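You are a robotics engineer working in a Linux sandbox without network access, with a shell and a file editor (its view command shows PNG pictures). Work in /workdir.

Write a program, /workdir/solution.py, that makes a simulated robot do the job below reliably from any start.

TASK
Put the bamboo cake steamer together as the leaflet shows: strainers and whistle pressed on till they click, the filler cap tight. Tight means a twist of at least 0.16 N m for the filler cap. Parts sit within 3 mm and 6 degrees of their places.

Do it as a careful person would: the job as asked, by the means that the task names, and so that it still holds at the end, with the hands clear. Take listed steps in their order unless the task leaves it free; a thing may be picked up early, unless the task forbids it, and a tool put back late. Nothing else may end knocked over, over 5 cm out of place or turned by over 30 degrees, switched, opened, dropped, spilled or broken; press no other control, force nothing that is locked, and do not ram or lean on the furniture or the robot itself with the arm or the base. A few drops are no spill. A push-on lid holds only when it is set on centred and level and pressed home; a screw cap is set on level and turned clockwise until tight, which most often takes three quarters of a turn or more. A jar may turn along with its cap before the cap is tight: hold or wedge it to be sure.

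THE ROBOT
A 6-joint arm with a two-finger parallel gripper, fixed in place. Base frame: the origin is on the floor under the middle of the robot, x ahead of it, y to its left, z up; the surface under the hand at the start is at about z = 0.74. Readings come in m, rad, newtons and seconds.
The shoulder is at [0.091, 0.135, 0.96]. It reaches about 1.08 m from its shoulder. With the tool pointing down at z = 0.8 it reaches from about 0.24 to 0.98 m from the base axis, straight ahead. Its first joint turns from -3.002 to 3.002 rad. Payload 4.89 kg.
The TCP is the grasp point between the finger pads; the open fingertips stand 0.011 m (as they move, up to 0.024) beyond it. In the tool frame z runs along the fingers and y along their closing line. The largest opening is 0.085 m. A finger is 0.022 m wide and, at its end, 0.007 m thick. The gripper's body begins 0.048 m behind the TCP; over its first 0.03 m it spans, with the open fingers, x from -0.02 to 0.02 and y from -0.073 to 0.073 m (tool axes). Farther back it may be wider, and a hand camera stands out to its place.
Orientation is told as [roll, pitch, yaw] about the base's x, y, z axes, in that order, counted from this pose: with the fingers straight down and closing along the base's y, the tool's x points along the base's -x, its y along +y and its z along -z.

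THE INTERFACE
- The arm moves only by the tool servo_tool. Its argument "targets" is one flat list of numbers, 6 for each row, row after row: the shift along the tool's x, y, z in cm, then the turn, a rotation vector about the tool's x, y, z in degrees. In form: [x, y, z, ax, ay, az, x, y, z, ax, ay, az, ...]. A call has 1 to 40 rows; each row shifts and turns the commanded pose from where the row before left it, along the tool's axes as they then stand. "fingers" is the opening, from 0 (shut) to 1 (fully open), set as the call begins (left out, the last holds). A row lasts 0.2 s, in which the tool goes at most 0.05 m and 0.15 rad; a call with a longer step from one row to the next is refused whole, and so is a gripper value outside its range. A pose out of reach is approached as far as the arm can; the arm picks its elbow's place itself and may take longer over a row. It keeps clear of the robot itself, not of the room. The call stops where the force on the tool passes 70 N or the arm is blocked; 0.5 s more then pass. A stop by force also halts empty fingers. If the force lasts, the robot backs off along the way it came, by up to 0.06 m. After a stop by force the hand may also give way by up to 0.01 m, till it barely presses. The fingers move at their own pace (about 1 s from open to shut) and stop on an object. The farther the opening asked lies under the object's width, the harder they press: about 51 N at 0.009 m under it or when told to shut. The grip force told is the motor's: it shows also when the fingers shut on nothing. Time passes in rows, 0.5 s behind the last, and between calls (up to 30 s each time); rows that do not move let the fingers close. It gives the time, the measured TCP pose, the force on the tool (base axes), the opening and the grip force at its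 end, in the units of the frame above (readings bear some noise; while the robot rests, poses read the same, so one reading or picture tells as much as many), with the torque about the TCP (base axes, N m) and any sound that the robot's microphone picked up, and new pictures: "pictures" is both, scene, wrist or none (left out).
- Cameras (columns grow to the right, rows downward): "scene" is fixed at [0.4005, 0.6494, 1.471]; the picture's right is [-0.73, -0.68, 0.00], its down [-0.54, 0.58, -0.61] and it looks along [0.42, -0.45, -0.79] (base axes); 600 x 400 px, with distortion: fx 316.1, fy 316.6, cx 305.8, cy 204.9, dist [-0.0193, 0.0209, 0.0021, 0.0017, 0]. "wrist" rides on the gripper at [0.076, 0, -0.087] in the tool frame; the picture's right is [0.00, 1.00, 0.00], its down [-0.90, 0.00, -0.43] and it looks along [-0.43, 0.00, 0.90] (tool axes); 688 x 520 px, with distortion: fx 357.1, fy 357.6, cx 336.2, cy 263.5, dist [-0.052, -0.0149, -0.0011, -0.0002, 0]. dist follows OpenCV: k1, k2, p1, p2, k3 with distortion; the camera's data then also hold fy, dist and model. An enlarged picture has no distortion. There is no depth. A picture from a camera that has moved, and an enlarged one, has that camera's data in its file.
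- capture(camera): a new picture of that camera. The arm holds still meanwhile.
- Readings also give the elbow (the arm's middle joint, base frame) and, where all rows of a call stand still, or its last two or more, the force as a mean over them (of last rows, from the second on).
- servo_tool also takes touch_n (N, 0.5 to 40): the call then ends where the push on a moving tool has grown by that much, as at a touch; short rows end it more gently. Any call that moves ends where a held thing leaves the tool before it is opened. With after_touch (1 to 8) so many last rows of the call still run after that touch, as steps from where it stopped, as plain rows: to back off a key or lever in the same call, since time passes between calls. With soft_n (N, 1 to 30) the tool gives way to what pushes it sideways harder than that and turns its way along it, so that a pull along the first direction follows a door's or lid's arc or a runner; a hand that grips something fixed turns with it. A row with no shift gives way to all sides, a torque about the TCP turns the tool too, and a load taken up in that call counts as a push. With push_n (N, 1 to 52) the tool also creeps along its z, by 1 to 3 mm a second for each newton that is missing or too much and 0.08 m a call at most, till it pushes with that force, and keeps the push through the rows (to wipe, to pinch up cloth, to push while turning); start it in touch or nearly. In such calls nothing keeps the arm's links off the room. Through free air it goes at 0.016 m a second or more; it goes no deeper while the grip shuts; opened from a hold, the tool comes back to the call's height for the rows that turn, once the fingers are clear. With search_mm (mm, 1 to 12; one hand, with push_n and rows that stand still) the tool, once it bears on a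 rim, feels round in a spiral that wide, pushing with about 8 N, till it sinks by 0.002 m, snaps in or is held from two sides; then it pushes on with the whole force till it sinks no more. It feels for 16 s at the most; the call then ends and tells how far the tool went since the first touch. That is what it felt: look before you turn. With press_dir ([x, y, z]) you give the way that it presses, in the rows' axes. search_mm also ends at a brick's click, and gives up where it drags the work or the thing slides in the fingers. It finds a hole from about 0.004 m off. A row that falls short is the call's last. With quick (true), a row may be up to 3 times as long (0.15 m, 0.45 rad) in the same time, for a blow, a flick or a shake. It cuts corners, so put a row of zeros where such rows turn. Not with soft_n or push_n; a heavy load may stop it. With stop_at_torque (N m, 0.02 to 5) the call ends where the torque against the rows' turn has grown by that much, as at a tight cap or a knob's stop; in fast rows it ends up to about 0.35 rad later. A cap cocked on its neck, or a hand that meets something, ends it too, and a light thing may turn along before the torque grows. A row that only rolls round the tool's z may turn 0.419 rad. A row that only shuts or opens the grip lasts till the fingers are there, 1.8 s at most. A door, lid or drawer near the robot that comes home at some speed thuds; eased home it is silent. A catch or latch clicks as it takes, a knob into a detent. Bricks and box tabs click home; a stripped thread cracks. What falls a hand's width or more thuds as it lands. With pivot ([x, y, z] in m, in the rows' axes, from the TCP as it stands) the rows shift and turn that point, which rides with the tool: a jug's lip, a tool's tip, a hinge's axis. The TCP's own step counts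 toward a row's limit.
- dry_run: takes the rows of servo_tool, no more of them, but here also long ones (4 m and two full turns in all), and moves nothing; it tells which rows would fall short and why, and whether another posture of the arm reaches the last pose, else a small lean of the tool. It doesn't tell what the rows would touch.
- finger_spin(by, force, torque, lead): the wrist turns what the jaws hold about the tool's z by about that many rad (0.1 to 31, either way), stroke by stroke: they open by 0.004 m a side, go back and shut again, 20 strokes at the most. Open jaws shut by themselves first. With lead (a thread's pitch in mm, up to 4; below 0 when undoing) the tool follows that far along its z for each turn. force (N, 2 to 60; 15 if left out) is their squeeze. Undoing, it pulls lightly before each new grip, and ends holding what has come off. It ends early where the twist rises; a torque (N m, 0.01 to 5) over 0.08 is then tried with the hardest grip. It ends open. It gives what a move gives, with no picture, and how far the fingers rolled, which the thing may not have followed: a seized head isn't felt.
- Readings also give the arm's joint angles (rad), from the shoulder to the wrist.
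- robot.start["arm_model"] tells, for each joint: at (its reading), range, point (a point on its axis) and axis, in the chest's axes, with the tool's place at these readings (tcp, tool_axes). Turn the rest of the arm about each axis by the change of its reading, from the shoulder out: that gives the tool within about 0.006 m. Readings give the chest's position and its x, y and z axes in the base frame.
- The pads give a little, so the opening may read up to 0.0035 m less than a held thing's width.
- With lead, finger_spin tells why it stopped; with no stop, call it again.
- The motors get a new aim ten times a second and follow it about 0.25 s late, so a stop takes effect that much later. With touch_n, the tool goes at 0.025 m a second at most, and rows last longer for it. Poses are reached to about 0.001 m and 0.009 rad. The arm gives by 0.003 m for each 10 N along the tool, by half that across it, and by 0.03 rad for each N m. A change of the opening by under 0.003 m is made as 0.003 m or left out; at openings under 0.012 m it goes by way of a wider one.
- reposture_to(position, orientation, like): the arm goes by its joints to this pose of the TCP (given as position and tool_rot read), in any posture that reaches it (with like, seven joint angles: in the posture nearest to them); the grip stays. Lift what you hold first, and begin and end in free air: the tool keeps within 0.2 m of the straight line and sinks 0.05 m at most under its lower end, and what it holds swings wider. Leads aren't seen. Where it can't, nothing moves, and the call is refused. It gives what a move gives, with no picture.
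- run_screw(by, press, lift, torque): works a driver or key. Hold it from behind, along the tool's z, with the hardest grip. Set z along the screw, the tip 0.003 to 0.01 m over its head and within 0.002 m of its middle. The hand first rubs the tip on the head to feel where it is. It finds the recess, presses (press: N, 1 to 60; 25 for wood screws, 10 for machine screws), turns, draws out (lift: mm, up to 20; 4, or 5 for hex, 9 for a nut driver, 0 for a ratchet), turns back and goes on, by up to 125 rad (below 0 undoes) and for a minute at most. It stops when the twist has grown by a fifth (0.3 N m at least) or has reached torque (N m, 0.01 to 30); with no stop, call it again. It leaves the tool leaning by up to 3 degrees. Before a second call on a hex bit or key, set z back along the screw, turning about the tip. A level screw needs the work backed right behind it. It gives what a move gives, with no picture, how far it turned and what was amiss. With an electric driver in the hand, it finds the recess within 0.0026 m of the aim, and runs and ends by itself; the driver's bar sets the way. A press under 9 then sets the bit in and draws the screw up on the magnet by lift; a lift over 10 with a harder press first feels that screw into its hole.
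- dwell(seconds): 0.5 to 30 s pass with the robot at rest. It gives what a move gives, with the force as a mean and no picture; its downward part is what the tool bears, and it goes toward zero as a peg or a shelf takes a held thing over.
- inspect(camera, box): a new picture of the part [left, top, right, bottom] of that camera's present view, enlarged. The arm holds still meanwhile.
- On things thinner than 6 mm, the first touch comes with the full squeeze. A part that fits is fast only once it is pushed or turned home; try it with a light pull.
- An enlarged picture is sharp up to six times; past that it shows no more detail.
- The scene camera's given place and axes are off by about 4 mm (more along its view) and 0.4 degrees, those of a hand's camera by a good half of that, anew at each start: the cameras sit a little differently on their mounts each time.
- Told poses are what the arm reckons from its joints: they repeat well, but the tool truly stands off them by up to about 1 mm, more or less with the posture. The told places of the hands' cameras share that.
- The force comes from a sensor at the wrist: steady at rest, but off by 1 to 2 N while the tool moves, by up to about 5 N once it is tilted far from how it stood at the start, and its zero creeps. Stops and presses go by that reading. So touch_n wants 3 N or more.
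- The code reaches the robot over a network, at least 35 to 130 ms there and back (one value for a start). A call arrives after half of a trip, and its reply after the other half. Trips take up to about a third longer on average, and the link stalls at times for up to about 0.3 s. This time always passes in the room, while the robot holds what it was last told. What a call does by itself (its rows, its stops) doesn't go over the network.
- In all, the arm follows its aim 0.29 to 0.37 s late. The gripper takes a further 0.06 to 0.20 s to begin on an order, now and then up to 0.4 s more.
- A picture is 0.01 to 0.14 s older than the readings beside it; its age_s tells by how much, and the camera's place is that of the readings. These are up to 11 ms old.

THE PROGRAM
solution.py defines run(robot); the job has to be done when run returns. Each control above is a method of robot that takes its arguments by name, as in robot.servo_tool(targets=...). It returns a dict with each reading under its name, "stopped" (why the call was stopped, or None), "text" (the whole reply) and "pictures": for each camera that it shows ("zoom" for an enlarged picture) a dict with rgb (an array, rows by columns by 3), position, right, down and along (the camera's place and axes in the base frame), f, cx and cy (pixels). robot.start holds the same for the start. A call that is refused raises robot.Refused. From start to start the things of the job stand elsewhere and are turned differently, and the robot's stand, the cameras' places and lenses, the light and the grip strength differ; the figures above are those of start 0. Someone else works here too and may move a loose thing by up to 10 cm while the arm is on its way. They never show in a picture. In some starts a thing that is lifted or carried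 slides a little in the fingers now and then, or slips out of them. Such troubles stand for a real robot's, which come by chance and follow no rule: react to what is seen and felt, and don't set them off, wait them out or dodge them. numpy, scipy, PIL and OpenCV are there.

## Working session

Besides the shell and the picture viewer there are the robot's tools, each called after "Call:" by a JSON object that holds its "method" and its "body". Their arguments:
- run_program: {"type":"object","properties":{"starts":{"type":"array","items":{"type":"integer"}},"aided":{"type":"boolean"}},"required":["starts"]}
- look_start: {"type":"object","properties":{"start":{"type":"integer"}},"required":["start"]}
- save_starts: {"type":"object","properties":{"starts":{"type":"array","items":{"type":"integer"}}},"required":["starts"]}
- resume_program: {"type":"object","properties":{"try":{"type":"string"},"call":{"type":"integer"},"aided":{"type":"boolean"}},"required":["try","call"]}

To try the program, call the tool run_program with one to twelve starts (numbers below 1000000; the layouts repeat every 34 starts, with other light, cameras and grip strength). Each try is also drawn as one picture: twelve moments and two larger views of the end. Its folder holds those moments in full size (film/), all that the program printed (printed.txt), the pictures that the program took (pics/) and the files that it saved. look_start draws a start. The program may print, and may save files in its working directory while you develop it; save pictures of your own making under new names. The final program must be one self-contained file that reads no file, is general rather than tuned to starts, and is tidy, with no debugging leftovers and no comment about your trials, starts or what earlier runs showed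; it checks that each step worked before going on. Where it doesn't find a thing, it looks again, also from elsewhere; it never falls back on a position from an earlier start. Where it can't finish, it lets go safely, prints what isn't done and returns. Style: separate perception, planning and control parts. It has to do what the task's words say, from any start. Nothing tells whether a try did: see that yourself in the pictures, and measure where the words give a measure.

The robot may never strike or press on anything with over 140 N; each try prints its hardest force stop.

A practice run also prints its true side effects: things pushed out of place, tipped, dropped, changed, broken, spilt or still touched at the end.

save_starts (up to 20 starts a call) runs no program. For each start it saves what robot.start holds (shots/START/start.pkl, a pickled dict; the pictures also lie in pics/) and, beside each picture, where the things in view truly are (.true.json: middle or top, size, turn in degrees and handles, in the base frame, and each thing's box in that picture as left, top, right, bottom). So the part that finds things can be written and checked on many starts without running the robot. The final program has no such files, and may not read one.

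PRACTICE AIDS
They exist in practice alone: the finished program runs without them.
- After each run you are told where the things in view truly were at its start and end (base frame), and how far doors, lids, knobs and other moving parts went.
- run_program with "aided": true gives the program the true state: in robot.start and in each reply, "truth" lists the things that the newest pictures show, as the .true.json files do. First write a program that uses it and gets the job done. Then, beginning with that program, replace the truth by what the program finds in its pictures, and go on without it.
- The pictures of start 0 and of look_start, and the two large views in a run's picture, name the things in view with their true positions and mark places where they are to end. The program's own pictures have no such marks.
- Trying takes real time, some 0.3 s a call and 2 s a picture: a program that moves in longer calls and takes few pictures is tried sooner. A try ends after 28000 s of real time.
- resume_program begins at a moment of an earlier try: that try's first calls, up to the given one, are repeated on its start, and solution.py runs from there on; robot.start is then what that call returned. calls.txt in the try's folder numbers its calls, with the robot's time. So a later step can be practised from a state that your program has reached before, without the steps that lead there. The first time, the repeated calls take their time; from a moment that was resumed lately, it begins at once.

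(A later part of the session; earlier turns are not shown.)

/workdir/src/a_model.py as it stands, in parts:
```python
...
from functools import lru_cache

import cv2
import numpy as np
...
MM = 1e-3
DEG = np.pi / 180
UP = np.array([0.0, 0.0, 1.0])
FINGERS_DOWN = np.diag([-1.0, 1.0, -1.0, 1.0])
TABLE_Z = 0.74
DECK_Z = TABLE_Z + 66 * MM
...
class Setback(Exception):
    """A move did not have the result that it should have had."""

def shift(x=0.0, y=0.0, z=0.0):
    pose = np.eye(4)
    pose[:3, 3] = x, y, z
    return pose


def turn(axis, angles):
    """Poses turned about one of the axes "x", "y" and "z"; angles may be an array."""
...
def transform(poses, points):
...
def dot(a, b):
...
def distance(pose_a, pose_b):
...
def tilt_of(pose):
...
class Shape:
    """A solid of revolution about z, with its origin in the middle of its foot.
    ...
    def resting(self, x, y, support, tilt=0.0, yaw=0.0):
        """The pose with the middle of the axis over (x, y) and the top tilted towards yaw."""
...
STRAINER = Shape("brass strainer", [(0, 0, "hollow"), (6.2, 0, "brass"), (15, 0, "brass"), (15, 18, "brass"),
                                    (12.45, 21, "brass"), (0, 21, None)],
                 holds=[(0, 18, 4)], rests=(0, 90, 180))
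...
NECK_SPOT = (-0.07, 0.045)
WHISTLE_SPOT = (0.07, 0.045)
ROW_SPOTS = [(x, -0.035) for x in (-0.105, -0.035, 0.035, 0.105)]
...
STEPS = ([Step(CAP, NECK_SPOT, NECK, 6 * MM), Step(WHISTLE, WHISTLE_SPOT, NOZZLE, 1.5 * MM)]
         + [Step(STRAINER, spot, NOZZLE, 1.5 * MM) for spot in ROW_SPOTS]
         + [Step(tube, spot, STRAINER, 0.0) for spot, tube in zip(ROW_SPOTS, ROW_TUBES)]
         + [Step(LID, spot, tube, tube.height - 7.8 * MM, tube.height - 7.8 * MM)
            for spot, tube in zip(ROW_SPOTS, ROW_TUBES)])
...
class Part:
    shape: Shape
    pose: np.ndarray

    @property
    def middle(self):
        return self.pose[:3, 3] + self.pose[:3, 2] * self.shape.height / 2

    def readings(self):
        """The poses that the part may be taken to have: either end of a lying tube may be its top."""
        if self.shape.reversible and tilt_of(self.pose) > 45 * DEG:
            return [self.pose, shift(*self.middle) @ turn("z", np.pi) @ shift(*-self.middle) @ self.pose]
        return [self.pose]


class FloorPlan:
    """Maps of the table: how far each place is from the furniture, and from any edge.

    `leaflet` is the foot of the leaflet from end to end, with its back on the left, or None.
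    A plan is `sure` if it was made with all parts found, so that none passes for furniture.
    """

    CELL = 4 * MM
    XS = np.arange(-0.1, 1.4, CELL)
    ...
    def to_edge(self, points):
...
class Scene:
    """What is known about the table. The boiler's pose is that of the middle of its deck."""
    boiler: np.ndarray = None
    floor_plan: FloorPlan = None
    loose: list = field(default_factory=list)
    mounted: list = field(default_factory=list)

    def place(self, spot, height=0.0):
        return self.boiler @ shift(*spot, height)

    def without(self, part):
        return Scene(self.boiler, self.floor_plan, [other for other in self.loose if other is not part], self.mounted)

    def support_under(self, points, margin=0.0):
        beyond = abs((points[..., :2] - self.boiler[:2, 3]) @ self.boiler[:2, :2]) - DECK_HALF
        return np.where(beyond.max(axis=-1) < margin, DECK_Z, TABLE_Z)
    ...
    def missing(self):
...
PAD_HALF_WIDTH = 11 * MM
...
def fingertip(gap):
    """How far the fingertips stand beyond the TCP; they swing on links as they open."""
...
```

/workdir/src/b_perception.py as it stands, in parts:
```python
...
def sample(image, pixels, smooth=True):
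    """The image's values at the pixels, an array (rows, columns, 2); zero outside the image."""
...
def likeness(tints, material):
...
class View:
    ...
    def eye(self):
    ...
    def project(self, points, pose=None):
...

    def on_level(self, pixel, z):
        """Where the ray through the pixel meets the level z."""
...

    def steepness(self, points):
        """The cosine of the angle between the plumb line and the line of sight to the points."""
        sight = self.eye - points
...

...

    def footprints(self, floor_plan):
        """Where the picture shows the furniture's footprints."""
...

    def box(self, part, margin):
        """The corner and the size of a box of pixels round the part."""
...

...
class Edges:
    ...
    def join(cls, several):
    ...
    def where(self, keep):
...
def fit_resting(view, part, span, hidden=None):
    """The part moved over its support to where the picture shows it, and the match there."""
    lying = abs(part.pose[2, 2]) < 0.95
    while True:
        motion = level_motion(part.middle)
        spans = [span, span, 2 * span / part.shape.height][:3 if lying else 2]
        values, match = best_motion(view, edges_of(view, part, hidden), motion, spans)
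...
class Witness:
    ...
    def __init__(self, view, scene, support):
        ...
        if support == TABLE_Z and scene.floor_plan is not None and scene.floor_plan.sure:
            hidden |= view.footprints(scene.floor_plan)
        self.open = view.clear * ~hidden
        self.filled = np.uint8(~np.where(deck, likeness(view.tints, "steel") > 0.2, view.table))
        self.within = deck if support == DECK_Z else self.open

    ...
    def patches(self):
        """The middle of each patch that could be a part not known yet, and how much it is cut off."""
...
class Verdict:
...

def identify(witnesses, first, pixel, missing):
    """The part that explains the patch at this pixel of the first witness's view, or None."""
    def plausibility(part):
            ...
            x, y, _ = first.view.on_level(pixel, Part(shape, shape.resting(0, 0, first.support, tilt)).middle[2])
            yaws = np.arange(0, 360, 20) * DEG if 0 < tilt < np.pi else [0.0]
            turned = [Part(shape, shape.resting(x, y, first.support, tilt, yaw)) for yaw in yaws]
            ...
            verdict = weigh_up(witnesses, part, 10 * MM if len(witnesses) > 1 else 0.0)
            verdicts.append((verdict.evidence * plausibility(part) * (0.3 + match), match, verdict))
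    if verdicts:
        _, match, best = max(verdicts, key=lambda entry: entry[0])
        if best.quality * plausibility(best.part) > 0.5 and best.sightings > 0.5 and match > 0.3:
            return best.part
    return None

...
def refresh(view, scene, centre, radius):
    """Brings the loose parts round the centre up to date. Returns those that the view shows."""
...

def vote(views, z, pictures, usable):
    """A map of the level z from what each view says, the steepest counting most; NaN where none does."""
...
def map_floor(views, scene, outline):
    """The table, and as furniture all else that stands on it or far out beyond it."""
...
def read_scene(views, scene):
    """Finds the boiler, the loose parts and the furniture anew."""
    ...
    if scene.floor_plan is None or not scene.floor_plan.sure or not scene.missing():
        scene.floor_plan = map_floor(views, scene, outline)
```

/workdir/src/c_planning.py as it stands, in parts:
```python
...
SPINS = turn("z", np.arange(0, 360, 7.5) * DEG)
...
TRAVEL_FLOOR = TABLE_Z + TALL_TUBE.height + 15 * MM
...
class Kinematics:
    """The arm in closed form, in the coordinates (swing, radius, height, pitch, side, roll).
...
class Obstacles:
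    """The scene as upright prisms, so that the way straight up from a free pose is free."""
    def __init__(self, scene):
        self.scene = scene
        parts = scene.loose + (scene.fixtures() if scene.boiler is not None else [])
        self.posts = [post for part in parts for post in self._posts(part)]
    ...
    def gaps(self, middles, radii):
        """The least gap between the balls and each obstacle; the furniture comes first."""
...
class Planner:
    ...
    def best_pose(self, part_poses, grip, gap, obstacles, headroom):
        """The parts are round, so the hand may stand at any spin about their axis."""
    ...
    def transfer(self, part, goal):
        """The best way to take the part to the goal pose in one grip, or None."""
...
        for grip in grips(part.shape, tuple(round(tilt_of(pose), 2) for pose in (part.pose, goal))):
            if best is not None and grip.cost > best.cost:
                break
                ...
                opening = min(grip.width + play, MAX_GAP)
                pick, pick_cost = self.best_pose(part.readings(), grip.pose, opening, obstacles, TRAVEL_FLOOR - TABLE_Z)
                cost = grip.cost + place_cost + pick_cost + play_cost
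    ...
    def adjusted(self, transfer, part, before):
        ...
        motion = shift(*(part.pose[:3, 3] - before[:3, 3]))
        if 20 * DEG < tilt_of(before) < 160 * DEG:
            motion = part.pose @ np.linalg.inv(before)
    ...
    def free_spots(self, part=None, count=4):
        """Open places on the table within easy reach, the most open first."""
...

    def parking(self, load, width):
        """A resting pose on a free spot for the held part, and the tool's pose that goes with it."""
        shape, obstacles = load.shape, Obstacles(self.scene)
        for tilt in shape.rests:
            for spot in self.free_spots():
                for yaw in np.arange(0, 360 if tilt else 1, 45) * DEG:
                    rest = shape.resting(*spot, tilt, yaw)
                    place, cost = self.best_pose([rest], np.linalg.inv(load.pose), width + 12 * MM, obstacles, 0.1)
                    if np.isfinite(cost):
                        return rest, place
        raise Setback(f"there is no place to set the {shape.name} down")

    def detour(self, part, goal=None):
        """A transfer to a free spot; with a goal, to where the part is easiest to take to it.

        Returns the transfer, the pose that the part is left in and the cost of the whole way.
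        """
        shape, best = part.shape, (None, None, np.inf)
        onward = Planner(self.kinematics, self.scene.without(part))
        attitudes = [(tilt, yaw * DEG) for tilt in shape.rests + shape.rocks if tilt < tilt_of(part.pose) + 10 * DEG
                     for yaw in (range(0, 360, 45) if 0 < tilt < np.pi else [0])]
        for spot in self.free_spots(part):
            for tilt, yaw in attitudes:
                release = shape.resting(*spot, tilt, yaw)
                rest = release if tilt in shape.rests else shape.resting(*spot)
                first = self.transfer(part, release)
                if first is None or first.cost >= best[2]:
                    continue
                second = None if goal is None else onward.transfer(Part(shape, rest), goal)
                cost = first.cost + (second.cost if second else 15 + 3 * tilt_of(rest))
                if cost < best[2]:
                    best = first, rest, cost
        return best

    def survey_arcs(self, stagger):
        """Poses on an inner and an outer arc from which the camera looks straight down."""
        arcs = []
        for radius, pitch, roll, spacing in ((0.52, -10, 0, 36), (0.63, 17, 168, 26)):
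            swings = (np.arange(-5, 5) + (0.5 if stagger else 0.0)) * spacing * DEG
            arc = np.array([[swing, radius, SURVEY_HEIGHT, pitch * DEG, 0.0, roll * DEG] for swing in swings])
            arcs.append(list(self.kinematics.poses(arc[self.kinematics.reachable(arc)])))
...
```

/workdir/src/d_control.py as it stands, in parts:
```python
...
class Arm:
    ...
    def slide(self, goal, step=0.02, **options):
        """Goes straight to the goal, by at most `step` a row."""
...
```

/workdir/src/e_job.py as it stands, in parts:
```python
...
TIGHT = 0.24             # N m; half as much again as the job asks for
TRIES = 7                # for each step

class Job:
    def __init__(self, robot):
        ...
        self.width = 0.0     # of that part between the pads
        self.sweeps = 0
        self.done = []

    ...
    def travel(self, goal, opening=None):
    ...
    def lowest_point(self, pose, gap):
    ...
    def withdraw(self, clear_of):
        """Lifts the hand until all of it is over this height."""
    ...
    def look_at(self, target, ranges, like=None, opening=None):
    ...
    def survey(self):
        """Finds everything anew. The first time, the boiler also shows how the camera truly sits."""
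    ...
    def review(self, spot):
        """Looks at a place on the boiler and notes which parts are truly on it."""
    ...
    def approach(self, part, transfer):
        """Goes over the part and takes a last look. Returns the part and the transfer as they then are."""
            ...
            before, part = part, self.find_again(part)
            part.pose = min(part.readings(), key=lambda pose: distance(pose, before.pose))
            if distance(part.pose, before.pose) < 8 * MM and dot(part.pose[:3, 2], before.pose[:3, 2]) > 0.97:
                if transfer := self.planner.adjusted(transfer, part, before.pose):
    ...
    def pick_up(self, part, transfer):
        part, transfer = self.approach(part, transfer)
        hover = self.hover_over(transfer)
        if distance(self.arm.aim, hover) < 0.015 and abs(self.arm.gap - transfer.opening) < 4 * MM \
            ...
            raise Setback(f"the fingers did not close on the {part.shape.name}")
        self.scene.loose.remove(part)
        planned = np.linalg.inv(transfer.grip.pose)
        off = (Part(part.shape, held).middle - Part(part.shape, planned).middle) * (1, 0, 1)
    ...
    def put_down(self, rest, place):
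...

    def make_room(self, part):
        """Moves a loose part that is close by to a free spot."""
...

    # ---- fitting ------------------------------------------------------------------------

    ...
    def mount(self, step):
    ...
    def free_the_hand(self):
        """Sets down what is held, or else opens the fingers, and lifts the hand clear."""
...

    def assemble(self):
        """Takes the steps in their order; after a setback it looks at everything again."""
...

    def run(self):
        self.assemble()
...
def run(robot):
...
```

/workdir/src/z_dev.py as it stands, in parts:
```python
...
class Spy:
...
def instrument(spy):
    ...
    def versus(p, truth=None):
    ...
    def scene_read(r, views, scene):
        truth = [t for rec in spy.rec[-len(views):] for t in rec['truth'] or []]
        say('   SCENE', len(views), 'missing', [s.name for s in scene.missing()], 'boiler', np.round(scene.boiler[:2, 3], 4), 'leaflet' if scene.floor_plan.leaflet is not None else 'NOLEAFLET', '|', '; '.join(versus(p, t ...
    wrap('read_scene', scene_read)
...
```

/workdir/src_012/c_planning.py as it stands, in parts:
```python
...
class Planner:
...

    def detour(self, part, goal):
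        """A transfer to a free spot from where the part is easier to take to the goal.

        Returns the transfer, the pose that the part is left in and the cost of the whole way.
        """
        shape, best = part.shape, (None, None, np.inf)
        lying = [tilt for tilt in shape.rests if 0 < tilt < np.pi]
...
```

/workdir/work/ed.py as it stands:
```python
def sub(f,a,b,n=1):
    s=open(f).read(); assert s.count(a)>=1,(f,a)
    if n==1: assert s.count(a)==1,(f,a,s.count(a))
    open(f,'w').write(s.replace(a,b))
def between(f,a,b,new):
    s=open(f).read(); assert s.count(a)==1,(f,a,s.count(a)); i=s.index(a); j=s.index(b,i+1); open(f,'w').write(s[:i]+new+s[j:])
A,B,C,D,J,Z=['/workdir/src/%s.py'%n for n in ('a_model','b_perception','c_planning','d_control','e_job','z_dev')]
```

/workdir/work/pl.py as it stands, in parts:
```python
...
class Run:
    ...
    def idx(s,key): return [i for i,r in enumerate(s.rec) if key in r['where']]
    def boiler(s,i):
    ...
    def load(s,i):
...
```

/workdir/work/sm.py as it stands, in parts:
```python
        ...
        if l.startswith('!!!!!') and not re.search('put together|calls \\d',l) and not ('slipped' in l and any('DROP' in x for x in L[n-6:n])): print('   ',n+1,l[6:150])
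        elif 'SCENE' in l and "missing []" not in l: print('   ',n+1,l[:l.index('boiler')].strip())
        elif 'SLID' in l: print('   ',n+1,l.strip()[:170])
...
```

```bash
cd /workdir/work; python3 - <<'E'
from ed import *
between(A,"    def readings(self):","class FloorPlan",'''    @property
    def lying(self):
        return abs(self.pose[2, 2]) < 0.9

    @property
    def reversed_pose(self):
        """The pose with the two ends exchanged."""
        return self.pose @ shift(z=self.shape.height) @ turn("x", np.pi)


''')
sub(A,'''    """What is known about the table. The boiler's pose is that of the middle of its deck."""''','''    """What is known about the table.

    The boiler's pose is that of the middle of its deck. `strays` are places at which
    something lies that could not be made out.
    """''')
sub(A,'''    mounted: list = field(default_factory=list)
''','''    mounted: list = field(default_factory=list)
    strays: list = field(default_factory=list)
''')
sub(A,'''        return Scene(self.boiler, self.floor_plan, [other for other in self.loose if other is not part], self.mounted)''','''        return replace(self, loose=[other for other in self.loose if other is not part],
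                       strays=[other for other in self.strays if other is not part])''')
sub(A,'''KIT = {''','''STRAY = Shape("unknown thing", [(0, 0, "wood"), (18, 0, "wood"), (18, 28, "wood"), (0, 28, None)])
KIT = {''')
sub(A,'''    The boiler's pose is that of the middle of its deck. `strays` are places at which
    something lies that could not be made out.''','''    The boiler's pose is that of the middle of its deck. `strays` stand for things that lie
    about but could not be made out.''')
# ---- perception
sub(B,"    lying = abs(part.pose[2, 2]) < 0.95\n","")
sub(B,"[:3 if lying else 2]","[:3 if part.lying else 2]")
between(B,"    def footprints(","    def box(",'''    def off_table(self, floor_plan):
        """Where the picture looks at the furniture or past the table's edge."""
        columns, rows = (np.arange(1, length, 3) for length in self.size)
        places = self.on_level(np.stack(np.meshgrid(columns, rows), axis=-1), TABLE_Z)
        return cv2.resize(np.uint8(floor_plan.to_edge(places) < 5 * MM), tuple(self.size)) > 0

''')
between(B,"    def on_level(","    def steepness",'''    def on_level(self, pixels, z):
        """Where the rays through the pixels meet the level z."""
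        matrix = np.array([[self.focal[0], 0, self.centre[0]], [0, self.focal[1], self.centre[1]], [0, 0, 1]])
        plane = cv2.undistortPoints(np.reshape(pixels, (-1, 1, 2)).astype(float), matrix, self.lens)
        rays = np.insert(plane.reshape(np.shape(pixels)), 2, 1.0, axis=-1) @ self.pose[:3, :3].T
        return self.eye + rays * (z - self.eye[2]) / np.minimum(rays[..., 2:], -0.05)

''')
sub(B,"hidden |= view.footprints(scene.floor_plan)","hidden |= view.off_table(scene.floor_plan)")
sub(B,'''        self.filled = np.uint8(~np.where(deck, likeness(view.tints, "steel") > 0.2, view.table))
''','''        bare = view.table
        if (deck * self.open).any():
            bright = view.rgb[..., 1] > 0.35 * np.median(view.rgb[deck * self.open > 0, 1])
            bare = np.where(deck, bright & (likeness(view.tints, "steel") > 0.2), bare)
        self.filled = np.uint8(~bare)
''')
sub(B,'''def identify(''','''def upside_down(view, part):
    """Whether a standing cap or strainer shows its dark bore where its top should be."""
    if part.lying or np.pi not in part.shape.rests:
        return False
    bore, angles = part.shape.radii[1], np.arange(0, 360, 15) * DEG
    circle = np.column_stack([np.cos(angles), np.sin(angles), np.zeros(len(angles))])
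    rings = part.pose[:3, 3] + part.shape.height * UP + np.multiply.outer(
        [0.3 * bore, 0.6 * bore, 0.85 * bore, bore + 2 * MM], circle)
    brightness = np.median(sample(view.rgb, view.project(rings)).sum(axis=-1), axis=1)
    return brightness[:-1].min() < 0.76 * brightness[-1]


def identify(''')
sub(B,'''        for tilt in shape.rests:
            x, y, _ = first''','''        for tilt in shape.rests[:2]:
            x, y, _ = first''')
sub(B,"yaws = np.arange(0, 360, 20) * DEG if 0 < tilt < np.pi else [0.0]","yaws = np.arange(0, 360 if tilt else 1, 20) * DEG")
sub(B,'''            verdicts.append((verdict.evidence * plausibility(part) * (0.3 + match), match, verdict))
    if verdicts:
        _, match, best = max(verdicts, key=lambda entry: entry[0])
        if best.quality * plausibility(best.part) > 0.5 and best.sightings > 0.5 and match > 0.3:
            return best.part
''','''            verdicts.append((verdict.evidence * plausibility(part) * (0.3 + match), part, match, verdict))
    if verdicts:
        _, fitted, match, best = max(verdicts, key=lambda entry: entry[0])
        if best.quality * plausibility(best.part) > 0.5 and best.sightings > 0.5 and match > 0.3:
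            return Part(fitted.shape, best.part.reversed_pose) if upside_down(first.view, fitted) else best.part
''')
sub(B,'''def vote(views''','''def find_strays(views, scene):
    """Stand-ins for what several views show on the table or the deck and no known part explains."""
    strays = []
    for support in (TABLE_Z, DECK_Z):
        places = [witness.view.on_level(pixel, support + STRAY.height / 2)
                  for witness in (Witness(view, scene, support) for view in views) for pixel, _ in witness.patches()]
        places = np.reshape([place for place in places if scene.floor_plan.to_edge(place) > 0
                             and scene.support_under(place) == support], (-1, 3))
        while len(places):
            near = max(np.linalg.norm(places - places[:, None], axis=-1) < 0.012, key=np.count_nonzero)
            middle = places[near].mean(axis=0)
            if np.count_nonzero(near) < 3:
                break
            strays.append((np.count_nonzero(near), Part(STRAY, STRAY.resting(*middle[:2], support))))
            places = places[np.linalg.norm(places - middle, axis=-1) > 0.04]
    return [stray for _, stray in sorted(strays, key=lambda entry: -entry[0])]


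def vote(views''')
sub(B,'''        scene.floor_plan = map_floor(views, scene, outline)''','''        scene.floor_plan = map_floor(views, scene, outline)
    scene.strays = find_strays(views, scene)[:len(scene.missing())] if scene.missing() else []''')
# ---- planning
sub(C,"parts = scene.loose + (scene","parts = scene.loose + scene.strays + (scene")
sub(C,'''        obstacles, best = Obstacles(self.scene.without(part)), None
''','''        obstacles, best = Obstacles(self.scene.without(part)), None
        starts = [part.pose, part.reversed_pose] if part.shape.reversible and part.lying else [part.pose]
''')
sub(C,"self.best_pose(part.readings(), grip.pose,","self.best_pose(starts, grip.pose,")
sub(C,"        if 20 * DEG < tilt_of(before) < 160 * DEG:","        if part.lying:")
between(C,"    def parking(","    def detour(",'''    def parking(self, load, width):
        """A resting pose on a free spot for the held part, and the tool's pose that goes with it."""
        shape, obstacles, spots = load.shape, Obstacles(self.scene), self.free_spots()
        for drop, tilt, spot in product((0.0, 6 * MM, 15 * MM), shape.rests + shape.rocks, spots):
            rests = [shape.resting(*spot + drop * UP, tilt, yaw * DEG) for yaw in range(0, 360, 45)]
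            place, cost = self.best_pose(rests, np.linalg.inv(load.pose), width + 12 * MM, obstacles, 0.1)
            if np.isfinite(cost):
                return shift(z=-drop) @ place @ load.pose, place
        raise Setback(f"there is no place to set the {shape.name} down")

    def raking(self, part):
        """The shut hand's poses at the start and the end of a stroke that draws a part into the open.

        The fingertips come down behind the part, or as far back on it as there is room for.
        """
        obstacles, support = Obstacles(self.scene.without(part)), self.scene.support_under(part.middle)
        leans = np.array([0, 15, -15, 30, -30, 45, -45]) * DEG
        attitudes = np.vstack([SPINS[::2] @ turn("y", lean) @ FINGERS_DOWN
                               @ shift(np.sign(lean) * PAD_HALF_WIDTH, 0, -fingertip(0.0)) for lean in leans])
        middle, best = np.append(part.middle[:2], support + 0.01), (np.inf, None, None)
        low_on_it = 1.2 * (part.middle[2] - support)
        for direction, length in product(SPINS[::3, :3, 0], (0.03, 0.05)):
            path = middle + np.outer([0, 0.3, 0.6, 1], length * direction)
            room = obstacles.gaps(path[:, None], np.zeros(1))[:, 2 if support == DECK_Z else 0:].min(axis=-1)
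            room = np.minimum(room, 0.06)
            if (room < min(room[0], part.shape.radius) - 2 * MM).any() or self.scene.floor_plan.to_edge(path[-1]) < 0.05 \\
                    or self.scene.support_under(path[-1], -0.02) != support:
                continue
            for back, height in ((1.9, 5 * MM), (0.6, low_on_it), (0.0, low_on_it)):
                starts = shift(*middle - back * part.shape.radius * direction + (height - 0.01) * UP) @ attitudes
                ends = shift(*length * direction) @ starts
                costs = self.costs(starts, 0.0, obstacles, 0.08) + self.costs(ends, 0.0, obstacles, 0.08)
                costs += 2 * starts[:, 2, 2] - 1.5 * back - 200 * room[-1]
                if costs.min() < best[0]:
                    best = costs.min(), starts[np.argmin(costs)], ends[np.argmin(costs)]
        if best[1] is None:
            raise Setback(f"there is no way to get at the {part.shape.name}")
        return best[1:]

''')
sub(A,"from functools import lru_cache\n","from functools import lru_cache\nfrom itertools import product\n")
between(C,"    def detour(","        shape, best =",'''    def detour(self, part, goal):
        """A transfer to a free spot from where the part is easier to take to the goal.

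        Returns the transfer, the pose that the part is left in and the cost of the whole way.
        """
''')
sub(C,"second = None if goal is None else onward.transfer(","second = onward.transfer(")
# ---- job
sub(J,'''            part.pose = min(part.readings(), key=lambda pose: distance(pose, before.pose))
''','''            if abs(part.pose[2, 2]) < 0.05 and dot(part.pose[:3, 2], before.pose[:3, 2]) < 0:
                part.pose = part.reversed_pose  # its two ends look much alike from above
''')
between(J,"    def make_room(","    # ---- fitting",'''    def rake(self, part):
        """Draws a part that cannot be gripped where it lies into the open, with the shut fingertips."""
        start, end = self.planner.raking(part)
        self.travel(shift(z=max(TRAVEL_FLOOR - self.lowest_point(start, 0.0), 0.06)) @ start, 0.0)
        self.arm.slide(shift(z=0.04) @ start, touch_n=4, rest=1)
        self.arm.slide(start, step=1.5 * MM, touch_n=3)
        self.arm.slide(shift(*(end - start)[:3, 3]) @ self.arm.aim, step=2.5 * MM, touch_n=8, rest=1)
        self.withdraw(TRAVEL_FLOOR)

    def candidates(self, shape):
        """The loose parts of this shape; those that are in the way on the deck, if there are any."""
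        for stray in list(self.scene.strays):
            view = self.look_at(stray.middle, (0.22, 0.26, 0.32), opening=0.07)
            self.scene.strays.remove(stray)
            if not any(distance(part.pose, stray.pose) < 0.04 for part in refresh(view, self.scene, stray.middle, 0.1)):
                self.scene.strays.append(stray)
        parts = [part for part in self.scene.loose if part.shape is shape]
        if self.scene.strays and not parts:
            self.rake(self.scene.strays[0])
            raise Setback(f"something that may be the {shape.name} had to be raked into the open")
        if not parts:
            raise Lost(f"no {shape.name} is in sight")
        return [part for part in parts if self.scene.support_under(part.middle) == DECK_Z] or parts

    def fetch(self, step):
        """Takes the handiest part for this step, by way of a free spot if it lies awkwardly."""
        for _ in range(6):
            goal = self.scene.place(step.spot, step.home)
            direct = [(self.planner.transfer(part, goal), part) for part in self.candidates(step.shape)]
            transfer, part = min(direct, key=lambda option: option[0].cost if option[0] else np.inf)
            missed = sum(np.linalg.norm(part.middle - place) < 0.015 for place in self.missed) > 1
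            if not missed and (transfer is None or transfer.cost > 5.5):
                first, rest, cost = self.planner.detour(part, goal)
                if first is not None and (transfer is None or cost < transfer.cost):
                    self.put_down(rest, self.pick_up(part, first).place)
                    continue
            if not missed and transfer is not None:
                return self.pick_up(part, transfer)
            self.rake(part)
            self.missed.clear()
            raise Setback(f"the {step.shape.name} had to be raked into the open")
        raise Setback(f"the {step.shape.name} could not be brought into a handy place")

''')
sub(J,'''        part, transfer = self.approach(part, transfer)
        hover''','''        self.missed.append(part.middle)
        part, transfer = self.approach(part, transfer)
        hover''')
sub(J,'''        self.scene.loose.remove(part)
        planned''','''        self.missed.clear()
        self.scene.loose.remove(part)
        planned''')
sub(J,'''        self.sweeps = 0
''','''        self.missed = []     # places at which a part could not be picked up
        self.sweeps = 0
''')
sub(A,'''def shift(x=''','''class Lost(Setback):
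    """A part is nowhere to be seen."""


def shift(x=''')
sub(J,"TRIES = 7                # for each step","PATIENCE = 15            # setbacks for each step; a vain search counts as four")
between(J,"    def assemble(","    def run(self)",'''    def take_stock(self, step):
        """Looks at everything again, also at what may have been knocked off the boiler."""
        self.survey()
        known = set(self.scene.mounted)
        for spot in {step.spot} | {other.spot for other in known if other.host is STRAINER}:
            self.review(spot)
        if known != set(self.scene.mounted):
            self.survey()

    def assemble(self):
        """Takes the steps in their order; after a setback it looks at everything again."""
        setbacks, uncertain = dict.fromkeys(STEPS, 0), False
        while True:
            step = next((step for step in STEPS if step not in self.done), STEPS[-1])
            try:
                if uncertain:
                    self.free_the_hand()
                    self.take_stock(step)
                    uncertain = False
                elif self.scene.floor_plan is None:
                    self.survey()
                elif step not in self.done:
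                    self.mount(step)
                else:
                    for spot in [NECK_SPOT, WHISTLE_SPOT] + ROW_SPOTS:
                        self.review(spot)
                    if len(self.done) == len(STEPS):
                        return
                    raise Setback("a part has come out of its place")
            except Setback as setback:
                print(f"{step}: {setback}")
                setbacks[step] += 4 if isinstance(setback, Lost) else 1
                uncertain = True
                if setbacks[step] >= PATIENCE:
                    return

''')
sub(Z,"'|', '; '.join(versus(p, truth) for p in scene.loose))","'strays', [np.round(p.middle, 3) for p in scene.strays], '|', '; '.join(versus(p, truth) for p in scene.loose))")
sub('sm.py',"l[:l.index('boiler')].strip())","l[:l.index('boiler')].strip(),l[l.find('strays'):l.index('|')].replace('array',''))")
E
cat > t9.py <<'E'
# t9.py run lastpic npics : re-read a survey with the first floor plan
from pl import *
from lib import start
for a in sys.argv[1:]:
    d,last,n=a.split(':'); R=Run(d); last=int(last)%len(R.rec); n=int(n)
    sc=Scene(); first=[i for i in R.idx('survey') if i<R.idx('find_again')[0]]; read_scene([R.view(i) for i in first],sc)
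    sc.mounted=R.scene(last).mounted; t=time.time(); read_scene([R.view(i) for i in range(last-n+1,last+1)],sc)
    T=[t for r in R.rec[last-n+1:last+1] for t in r['truth']]
    print(d,'%.0fs'%(time.time()-t),'missing',[s.name for s in sc.missing()],[p.middle for p in sc.strays])
    k=Kinematics(start(int(d.split('start')[1])%34)); pl=Planner(k,sc)
    for p in sc.loose+sc.strays:
        tt=min(T,key=lambda t:np.linalg.norm(p.middle-t['centre'])); e=np.linalg.norm(p.middle-tt['centre'])
        if tt['tilt']>5 or e>0.005 or tt['name']!=p.shape.name:
            print('  ',p.shape.name,p.middle,round(tilt_of(p.pose)/DEG),'|',tt['name'],tt['tilt'],'e%.1f'%(e*1e3),end=' ')
            if p.shape is not STRAY:
                step=next(s for s in STEPS if s.shape is p.shape and s not in sc.mounted); g=sc.place(step.spot,step.home); tr=pl.transfer(p,g); print('direct',tr and round(tr.cost,1),'detour',round(pl.detour(p,g)[2],1),end=' ')
            try: t=time.time(); s,e=pl.raking(p); print('rake',(transform(s,fingertip(0)*UP[None])[0]-p.middle),(e-s)[:2,3],round(tilt_of(s)/DEG),'%.1fs'%(time.time()-t))
            except Setback as x: print(x)
E
python3 t9.py 014_start26:-1:15 014_start33:34:9 014_start29:23:9 014_start32:23:9 014_start27:-1:15
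```

```text
014_start26 19s missing ['tube lid'] []
   tube lid [ 0.6453 -0.2565  0.8202] 126 | tube lid 126 e0.9 direct None detour inf there is no way to get at the tube lid
014_start33 16s missing [] []
   steam whistle [0.7882 0.078  0.7509] 97 | steam whistle 97 e0.3 direct 4.2 detour 3.9 rake [ 0.0005  0.0264 -0.003 ] [ 0.0191 -0.0462] 165 0.8s
   filler cap [0.7595 0.4173 0.8155] 0 | filler cap 158 e5.0 direct 4.2 detour 4.9 rake [ 0.0072 -0.0072  0.0019] [-0.0354  0.0354] 180 0.6s
014_start29 22s missing [] []
   steam whistle [0.4856 0.3338 0.7509] 97 | steam whistle 97 e1.0 direct None detour 4.5 rake [-0.0019 -0.0211 -0.003 ] [-0.0191  0.0462] 165 1.3s
   filler cap [0.7656 0.4834 0.7495] 180 | filler cap 180 e2.7 direct None detour inf rake [0.     0.     0.0019] [0.0191 0.0462] 180 0.4s
014_start32 18s missing [] []
   steam whistle [0.792  0.5495 0.7509] 97 | steam whistle 97 e1.1 direct None detour 9.8 rake [ 0.0019  0.0211 -0.003 ] [ 0.0191 -0.0462] 165 0.6s
   filler cap [0.7542 0.6678 0.7495] 180 | filler cap 180 e2.4 direct None detour 26.8 rake [-0.0175  0.032  -0.0017] [ 0.0354 -0.0354] 165 0.4s
014_start27 20s missing ['brass strainer'] []
```

```bash
cd /workdir; ls; wc -l src/*.py; cat build.sh; ls work; ls tries 2>/dev/null | tail -30
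```

```text
build.sh
pics
runs
shots
solution.py
src
src_012
start0
work
   291 src/a_model.py
   668 src/b_perception.py
   442 src/c_planning.py
   103 src/d_control.py
   415 src/e_job.py
   116 src/z_dev.py
  2035 total
#!/bin/bash
# build.sh final | dev | survey | ...
cd /workdir
cat src/a_model.py src/b_perception.py src/c_planning.py src/d_control.py src/e_job.py > solution.py
if [ "$1" != final ]; then echo "MODE = '$1'" >> solution.py; cat src/z_dev.py >> solution.py; fi
python3 -c "import solution" && wc -l solution.py; rm -f log.txt
a.png
b.png
base.py
col.pkl
col.py
colp.py
cr.py
dr.py
e1.py
e2.py
e3.py
ed.py
lib.py
m.py
mont.py
pl.py
prof.py
sc19.pkl
scene_m0.png
scene_m18.png
scene_m27.png
scene_m9.png
sh.py
sm.py
t.py
t1.py
t2.py
t3.py
t4.py
t5.py
t6.py
t7.py
t8.py
t9.py
tc.py
tp.py
tr.py
ts.py
tv.py
wrist_m0.png
wrist_m18.png
wrist_m27.png
wrist_m9.png
```

```bash
cd /workdir; cat src/a_model.py
```

```text
"""Puts the bamboo cake steamer together in the order that its leaflet shows.

The file has five parts: a model of the kit and of the hand, perception (pictures to
poses), planning (poses to grips and routes), control (routes to servo calls) and the job.
Lengths are in metres and angles in radians; a pose is a 4 x 4 matrix in the base frame.
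"""
from dataclasses import dataclass, field, replace
from functools import lru_cache
from itertools import product

import cv2
import numpy as np
from scipy.optimize import least_squares
from scipy.spatial.transform import Rotation

# ======================================================================================
# Model
# ======================================================================================

MM = 1e-3
DEG = np.pi / 180
UP = np.array([0.0, 0.0, 1.0])
FINGERS_DOWN = np.diag([-1.0, 1.0, -1.0, 1.0])

TABLE_Z = 0.74
DECK_Z = TABLE_Z + 66 * MM
DECK_HALF = np.array([0.15, 0.08])
LEAFLET_LEAN = 24 * DEG  # it stands leaning back by at least this much


class Setback(Exception):
    """A move did not have the result that it should have had."""


class Lost(Setback):
    """A part is nowhere to be seen."""


def shift(x=0.0, y=0.0, z=0.0):
    pose = np.eye(4)
    pose[:3, 3] = x, y, z
    return pose


def turn(axis, angles):
    """Poses turned about one of the axes "x", "y" and "z"; angles may be an array."""
    i, j = {"x": (1, 2), "y": (2, 0), "z": (0, 1)}[axis]
    poses = np.tile(np.eye(4), np.shape(angles) + (1, 1))
    poses[..., i, i] = poses[..., j, j] = np.cos(angles)
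    poses[..., j, i] = np.sin(angles)
    poses[..., i, j] = -np.sin(angles)
    return poses


def transform(poses, points):
    return points @ np.swapaxes(poses[..., :3, :3], -1, -2) + poses[..., None, :3, 3]


def dot(a, b):
    return np.sum(a * b, axis=-1)


def distance(pose_a, pose_b):
    return np.linalg.norm(pose_a[:3, 3] - pose_b[:3, 3])


def angle_between(pose_a, pose_b):
    return Rotation.from_matrix(pose_a[:3, :3].T @ pose_b[:3, :3]).magnitude()


def tilt_of(pose):
    return np.arccos(np.clip(pose[2, 2], -1.0, 1.0))


class Shape:
    """A solid of revolution about z, with its origin in the middle of its foot.

    The outline runs from the foot to the top as (radius, height, material), in mm; each
    material covers the surface from its point to the next. Each of `holds` is a stretch of
    the axis that the pads may bear on and the lowest they may then reach: (from, to, floor).
    `rests` are the tilts, in degrees, at which the solid comes to rest; let go at one of the
    tilts in `rocks`, it rocks back onto its foot.
    """

    def __init__(self, name, outline, holds=(), rests=(0,), rocks=(), reversible=False):
        self.name, self.reversible = name, reversible
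        self.radii = np.array([point[0] for point in outline]) * MM
        self.heights = np.array([point[1] for point in outline]) * MM
        self.materials = [point[2] for point in outline[:-1]]
        self.radius, self.height = self.radii.max(), self.heights.max()
        self.holds = [tuple(np.array(hold) * MM) for hold in holds]
        self.rests, self.rocks = [tilt * DEG for tilt in rests], [tilt * DEG for tilt in rocks]

    def width(self, hold):
        return 2 * np.interp((hold[0] + hold[1]) / 2, self.heights, self.radii)

    def foot_height(self, tilt):
        """Height of the origin over a support on which the solid bears at this tilt."""
        return np.max(self.radii * abs(np.sin(tilt)) - self.heights * np.cos(tilt))

    def resting(self, x, y, support, tilt=0.0, yaw=0.0):
        """The pose with the middle of the axis over (x, y) and the top tilted towards yaw."""
        lift = self.foot_height(tilt) + self.height / 2 * np.cos(tilt)
        return (shift(x, y, support + lift) @ turn("z", yaw) @ turn("y", tilt)
                @ shift(z=-self.height / 2))

    def rings(self, count):
        """Points round each corner of the outline, shaped (corners, count, 3)."""
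        angles = np.linspace(0, 2 * np.pi, count, endpoint=False)
        return np.stack([np.outer(self.radii, np.cos(angles)), np.outer(self.radii, np.sin(angles)),
                         np.outer(self.heights, np.ones(count))], axis=-1)


def bamboo_tube(name, height, band, colour):
    outline = [(0, 0, "hollow"), (16, 0, "bamboo"), (21, 0, "bamboo"), (21, band[0], colour),
               (21, band[1], "bamboo"), (21, height, "bamboo"), (16, height, "hollow"), (0, height, None)]
    return Shape(name, outline, holds=[(height - 35, height, height - 38)], rests=(0, 90), reversible=True)


NOZZLE = Shape("nozzle", [(0, 0, "steel"), (6, 0, "steel"), (6, 10.4, "steel"), (4.5, 12, "steel"),
                          (2.85, 12, "hollow"), (0, 12, None)])
NECK = Shape("filler neck", [(0, 0, "brass"), (12.7, 0, "brass"), (12.7, 12, "brass"),
                             (10.3, 12, "hollow"), (0, 12, None)])
CAP = Shape("filler cap", [(0, 0, "hollow"), (13, 0, "red"), (17, 0, "red"), (17, 16.6, "red"), (14.9, 19, "red"),
                           (0, 19, None)],
            holds=[(0, 16.6, 3)], rests=(0, 90, 180))
WHISTLE = Shape("steam whistle", [(0, 0, "hollow"), (6.2, 0, "copper"), (12, 0, "copper"), (12, 14.5, "copper"),
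                                  (7.75, 19, "copper"), (7.75, 45, "copper"), (6.5, 46, "copper"), (0, 46, None)],
                holds=[(19, 45, 20), (0, 14.5, 3)], rests=(0, 97))
STRAINER = Shape("brass strainer", [(0, 0, "hollow"), (6.2, 0, "brass"), (15, 0, "brass"), (15, 18, "brass"),
                                    (12.45, 21, "brass"), (0, 21, None)],
                 holds=[(0, 18, 4)], rests=(0, 90, 180))
SHORT_TUBE = bamboo_tube("short bamboo tube", 56, (18, 38), "green")
TALL_TUBE = bamboo_tube("tall bamboo tube", 80, (28, 52), "red")
LID = Shape("tube lid", [(0, 0, "wood"), (15, 0, "wood"), (15, 7.8, "wood"), (21, 7.8, "wood"), (21, 10.8, "wood"),
                         (7.5, 15.1, "wood"), (7.5, 29, "wood"), (5.5, 31, "wood"), (0, 31, None)],
            holds=[(15.1, 29, 17), (7.8, 10.8, -10)], rests=(0, 126), rocks=(35, 55))
STRAY = Shape("unknown thing", [(0, 0, "wood"), (18, 0, "wood"), (18, 28, "wood"), (0, 28, None)])
KIT = {CAP: 1, WHISTLE: 1, STRAINER: 4, SHORT_TUBE: 2, TALL_TUBE: 2, LID: 4}

# Places on the boiler's deck; its x runs along the row of nozzles, the label is on its -y side.
NECK_SPOT = (-0.07, 0.045)
WHISTLE_SPOT = (0.07, 0.045)
ROW_SPOTS = [(x, -0.035) for x in (-0.105, -0.035, 0.035, 0.105)]
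ROW_TUBES = [SHORT_TUBE, SHORT_TUBE, TALL_TUBE, TALL_TUBE]


@dataclass(frozen=True)
class Step:
    """A part of the kit and its place. Heights are those of its foot over the deck."""
    shape: Shape
    spot: tuple
    host: Shape          # what it goes onto
    entered: float       # once it has slid on, before it is screwed or pressed home
    home: float = 0.0

    def __str__(self):
        place = f" {ROW_SPOTS.index(self.spot) + 1}" if self.spot in ROW_SPOTS else ""
        return self.shape.name + place


STEPS = ([Step(CAP, NECK_SPOT, NECK, 6 * MM), Step(WHISTLE, WHISTLE_SPOT, NOZZLE, 1.5 * MM)]
         + [Step(STRAINER, spot, NOZZLE, 1.5 * MM) for spot in ROW_SPOTS]
         + [Step(tube, spot, STRAINER, 0.0) for spot, tube in zip(ROW_SPOTS, ROW_TUBES)]
         + [Step(LID, spot, tube, tube.height - 7.8 * MM, tube.height - 7.8 * MM)
            for spot, tube in zip(ROW_SPOTS, ROW_TUBES)])


@dataclass(eq=False)
class Part:
    shape: Shape
    pose: np.ndarray

    @property
    def middle(self):
        return self.pose[:3, 3] + self.pose[:3, 2] * self.shape.height / 2

    @property
    def lying(self):
        return abs(self.pose[2, 2]) < 0.9

    @property
    def reversed_pose(self):
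        """The pose with the two ends exchanged."""
        return self.pose @ shift(z=self.shape.height) @ turn("x", np.pi)


class FloorPlan:
    """Maps of the table: how far each place is from the furniture, and from any edge.

    `leaflet` is the foot of the leaflet from end to end, with its back on the left, or None.
    A plan is `sure` if it was made with all parts found, so that none passes for furniture.
    """

    CELL = 4 * MM
    XS = np.arange(-0.1, 1.4, CELL)
    YS = np.arange(-1.2, 1.2, CELL)

    def __init__(self, table, furniture, leaflet, sure):
        self.furniture, self.leaflet, self.sure = furniture, leaflet, sure
        self._to_furniture = self._distances(~furniture)
        self._to_edge = self._distances(table)

    def _distances(self, free):
        return cv2.distanceTransform(free.astype(np.uint8), cv2.DIST_L2, 5) * self.CELL

    def _look_up(self, grid, points):
        rows = np.clip(np.rint((points[..., 0] - self.XS[0]) / self.CELL), 0, len(self.XS) - 1)
        columns = np.clip(np.rint((points[..., 1] - self.YS[0]) / self.CELL), 0, len(self.YS) - 1)
        return grid[rows.astype(int), columns.astype(int)]

    def to_furniture(self, points):
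        if self.leaflet is not None:
            start, span = self.leaflet[0], self.leaflet[1] - self.leaflet[0]
            before = abs((points - start) @ span / (span @ span) - 0.5) < 0.5
            setback = before * (points[..., 2] - TABLE_Z) * np.tan(LEAFLET_LEAN)
            points = points - setback[..., None] * np.cross(UP, span) / np.linalg.norm(span)
        return self._look_up(self._to_furniture, points)

    def to_edge(self, points):
        return self._look_up(self._to_edge, points)

    @classmethod
    def cells(cls, z):
        x, y = np.meshgrid(cls.XS, cls.YS, indexing="ij")
        return np.stack([x, y, np.full_like(x, z)], axis=-1)


@dataclass
class Scene:
    """What is known about the table.

    The boiler's pose is that of the middle of its deck. `strays` stand for things that lie
    about but could not be made out.
    """
    boiler: np.ndarray = None
    floor_plan: FloorPlan = None
    loose: list = field(default_factory=list)
    mounted: list = field(default_factory=list)
    strays: list = field(default_factory=list)

    def place(self, spot, height=0.0):
        return self.boiler @ shift(*spot, height)

    def without(self, part):
        return replace(self, loose=[other for other in self.loose if other is not part],
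                       strays=[other for other in self.strays if other is not part])

    def support_under(self, points, margin=0.0):
        beyond = abs((points[..., :2] - self.boiler[:2, 3]) @ self.boiler[:2, :2]) - DECK_HALF
        return np.where(beyond.max(axis=-1) < margin, DECK_Z, TABLE_Z)

    def spare(self, shape):
        """How many more parts of this shape are known than the kit has."""
        return sum(thing.shape is shape for thing in self.loose + self.mounted) - KIT[shape]

    def missing(self):
        return [shape for shape in KIT if self.spare(shape) < 0]

    def fixtures(self):
        """The nozzles, the neck and the parts that are on them."""
        parts = [Part(NECK, self.place(NECK_SPOT))]
        parts += [Part(NOZZLE, self.place(spot)) for spot in [WHISTLE_SPOT] + ROW_SPOTS]
        return parts + [Part(step.shape, self.place(step.spot, step.home)) for step in self.mounted]


MAX_GAP = 0.085
PAD_HALF_WIDTH = 11 * MM
PAD_LENGTH = 37.5 * MM
CAMERA_PLACE = np.array([0.076, 0.0, -0.087])


def fingertip(gap):
    """How far the fingertips stand beyond the TCP; they swing on links as they open."""
    link = 57 * MM
    return 24 * MM - link + np.sqrt(link ** 2 - (gap / 2 - 6 * MM) ** 2)


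def hand_balls(gap):
    """Balls (x, y, z, radius) in the tool frame that cover the hand at this opening."""
    half, tip = gap / 2 / MM, fingertip(gap) / MM
    finger = [(0, 0), (7, 0), (14, 6), (0, 12), (14, 16), (0, 24), (15, 28)]
    balls = [(x, half + out, tip - back, 0) for x in (-11, 0, 11) for out, back in finger]
    balls += [(0, half + 19, tip - 46, 15), (0, (half + 77) / 2, (tip - 121) / 2, 16),
              (0, 58, -75, 17), (0, 25, -72, 22)]
    balls += [(x, 16, z, 4) for x in (66, 83, 101) for z in (-84, -119)]
    balls += [(-56, 16, z, 4) for z in (-84, -124)]
    balls += [(x, -y, z, radius) for x, y, z, radius in balls]
    balls += [(0, 0, -70, 22), (50, 0, -120, 15), (0, 0, -115, 40), (0, 0, -155, 40), (0, 0, -195, 43)]
    return np.array(balls) * MM
```

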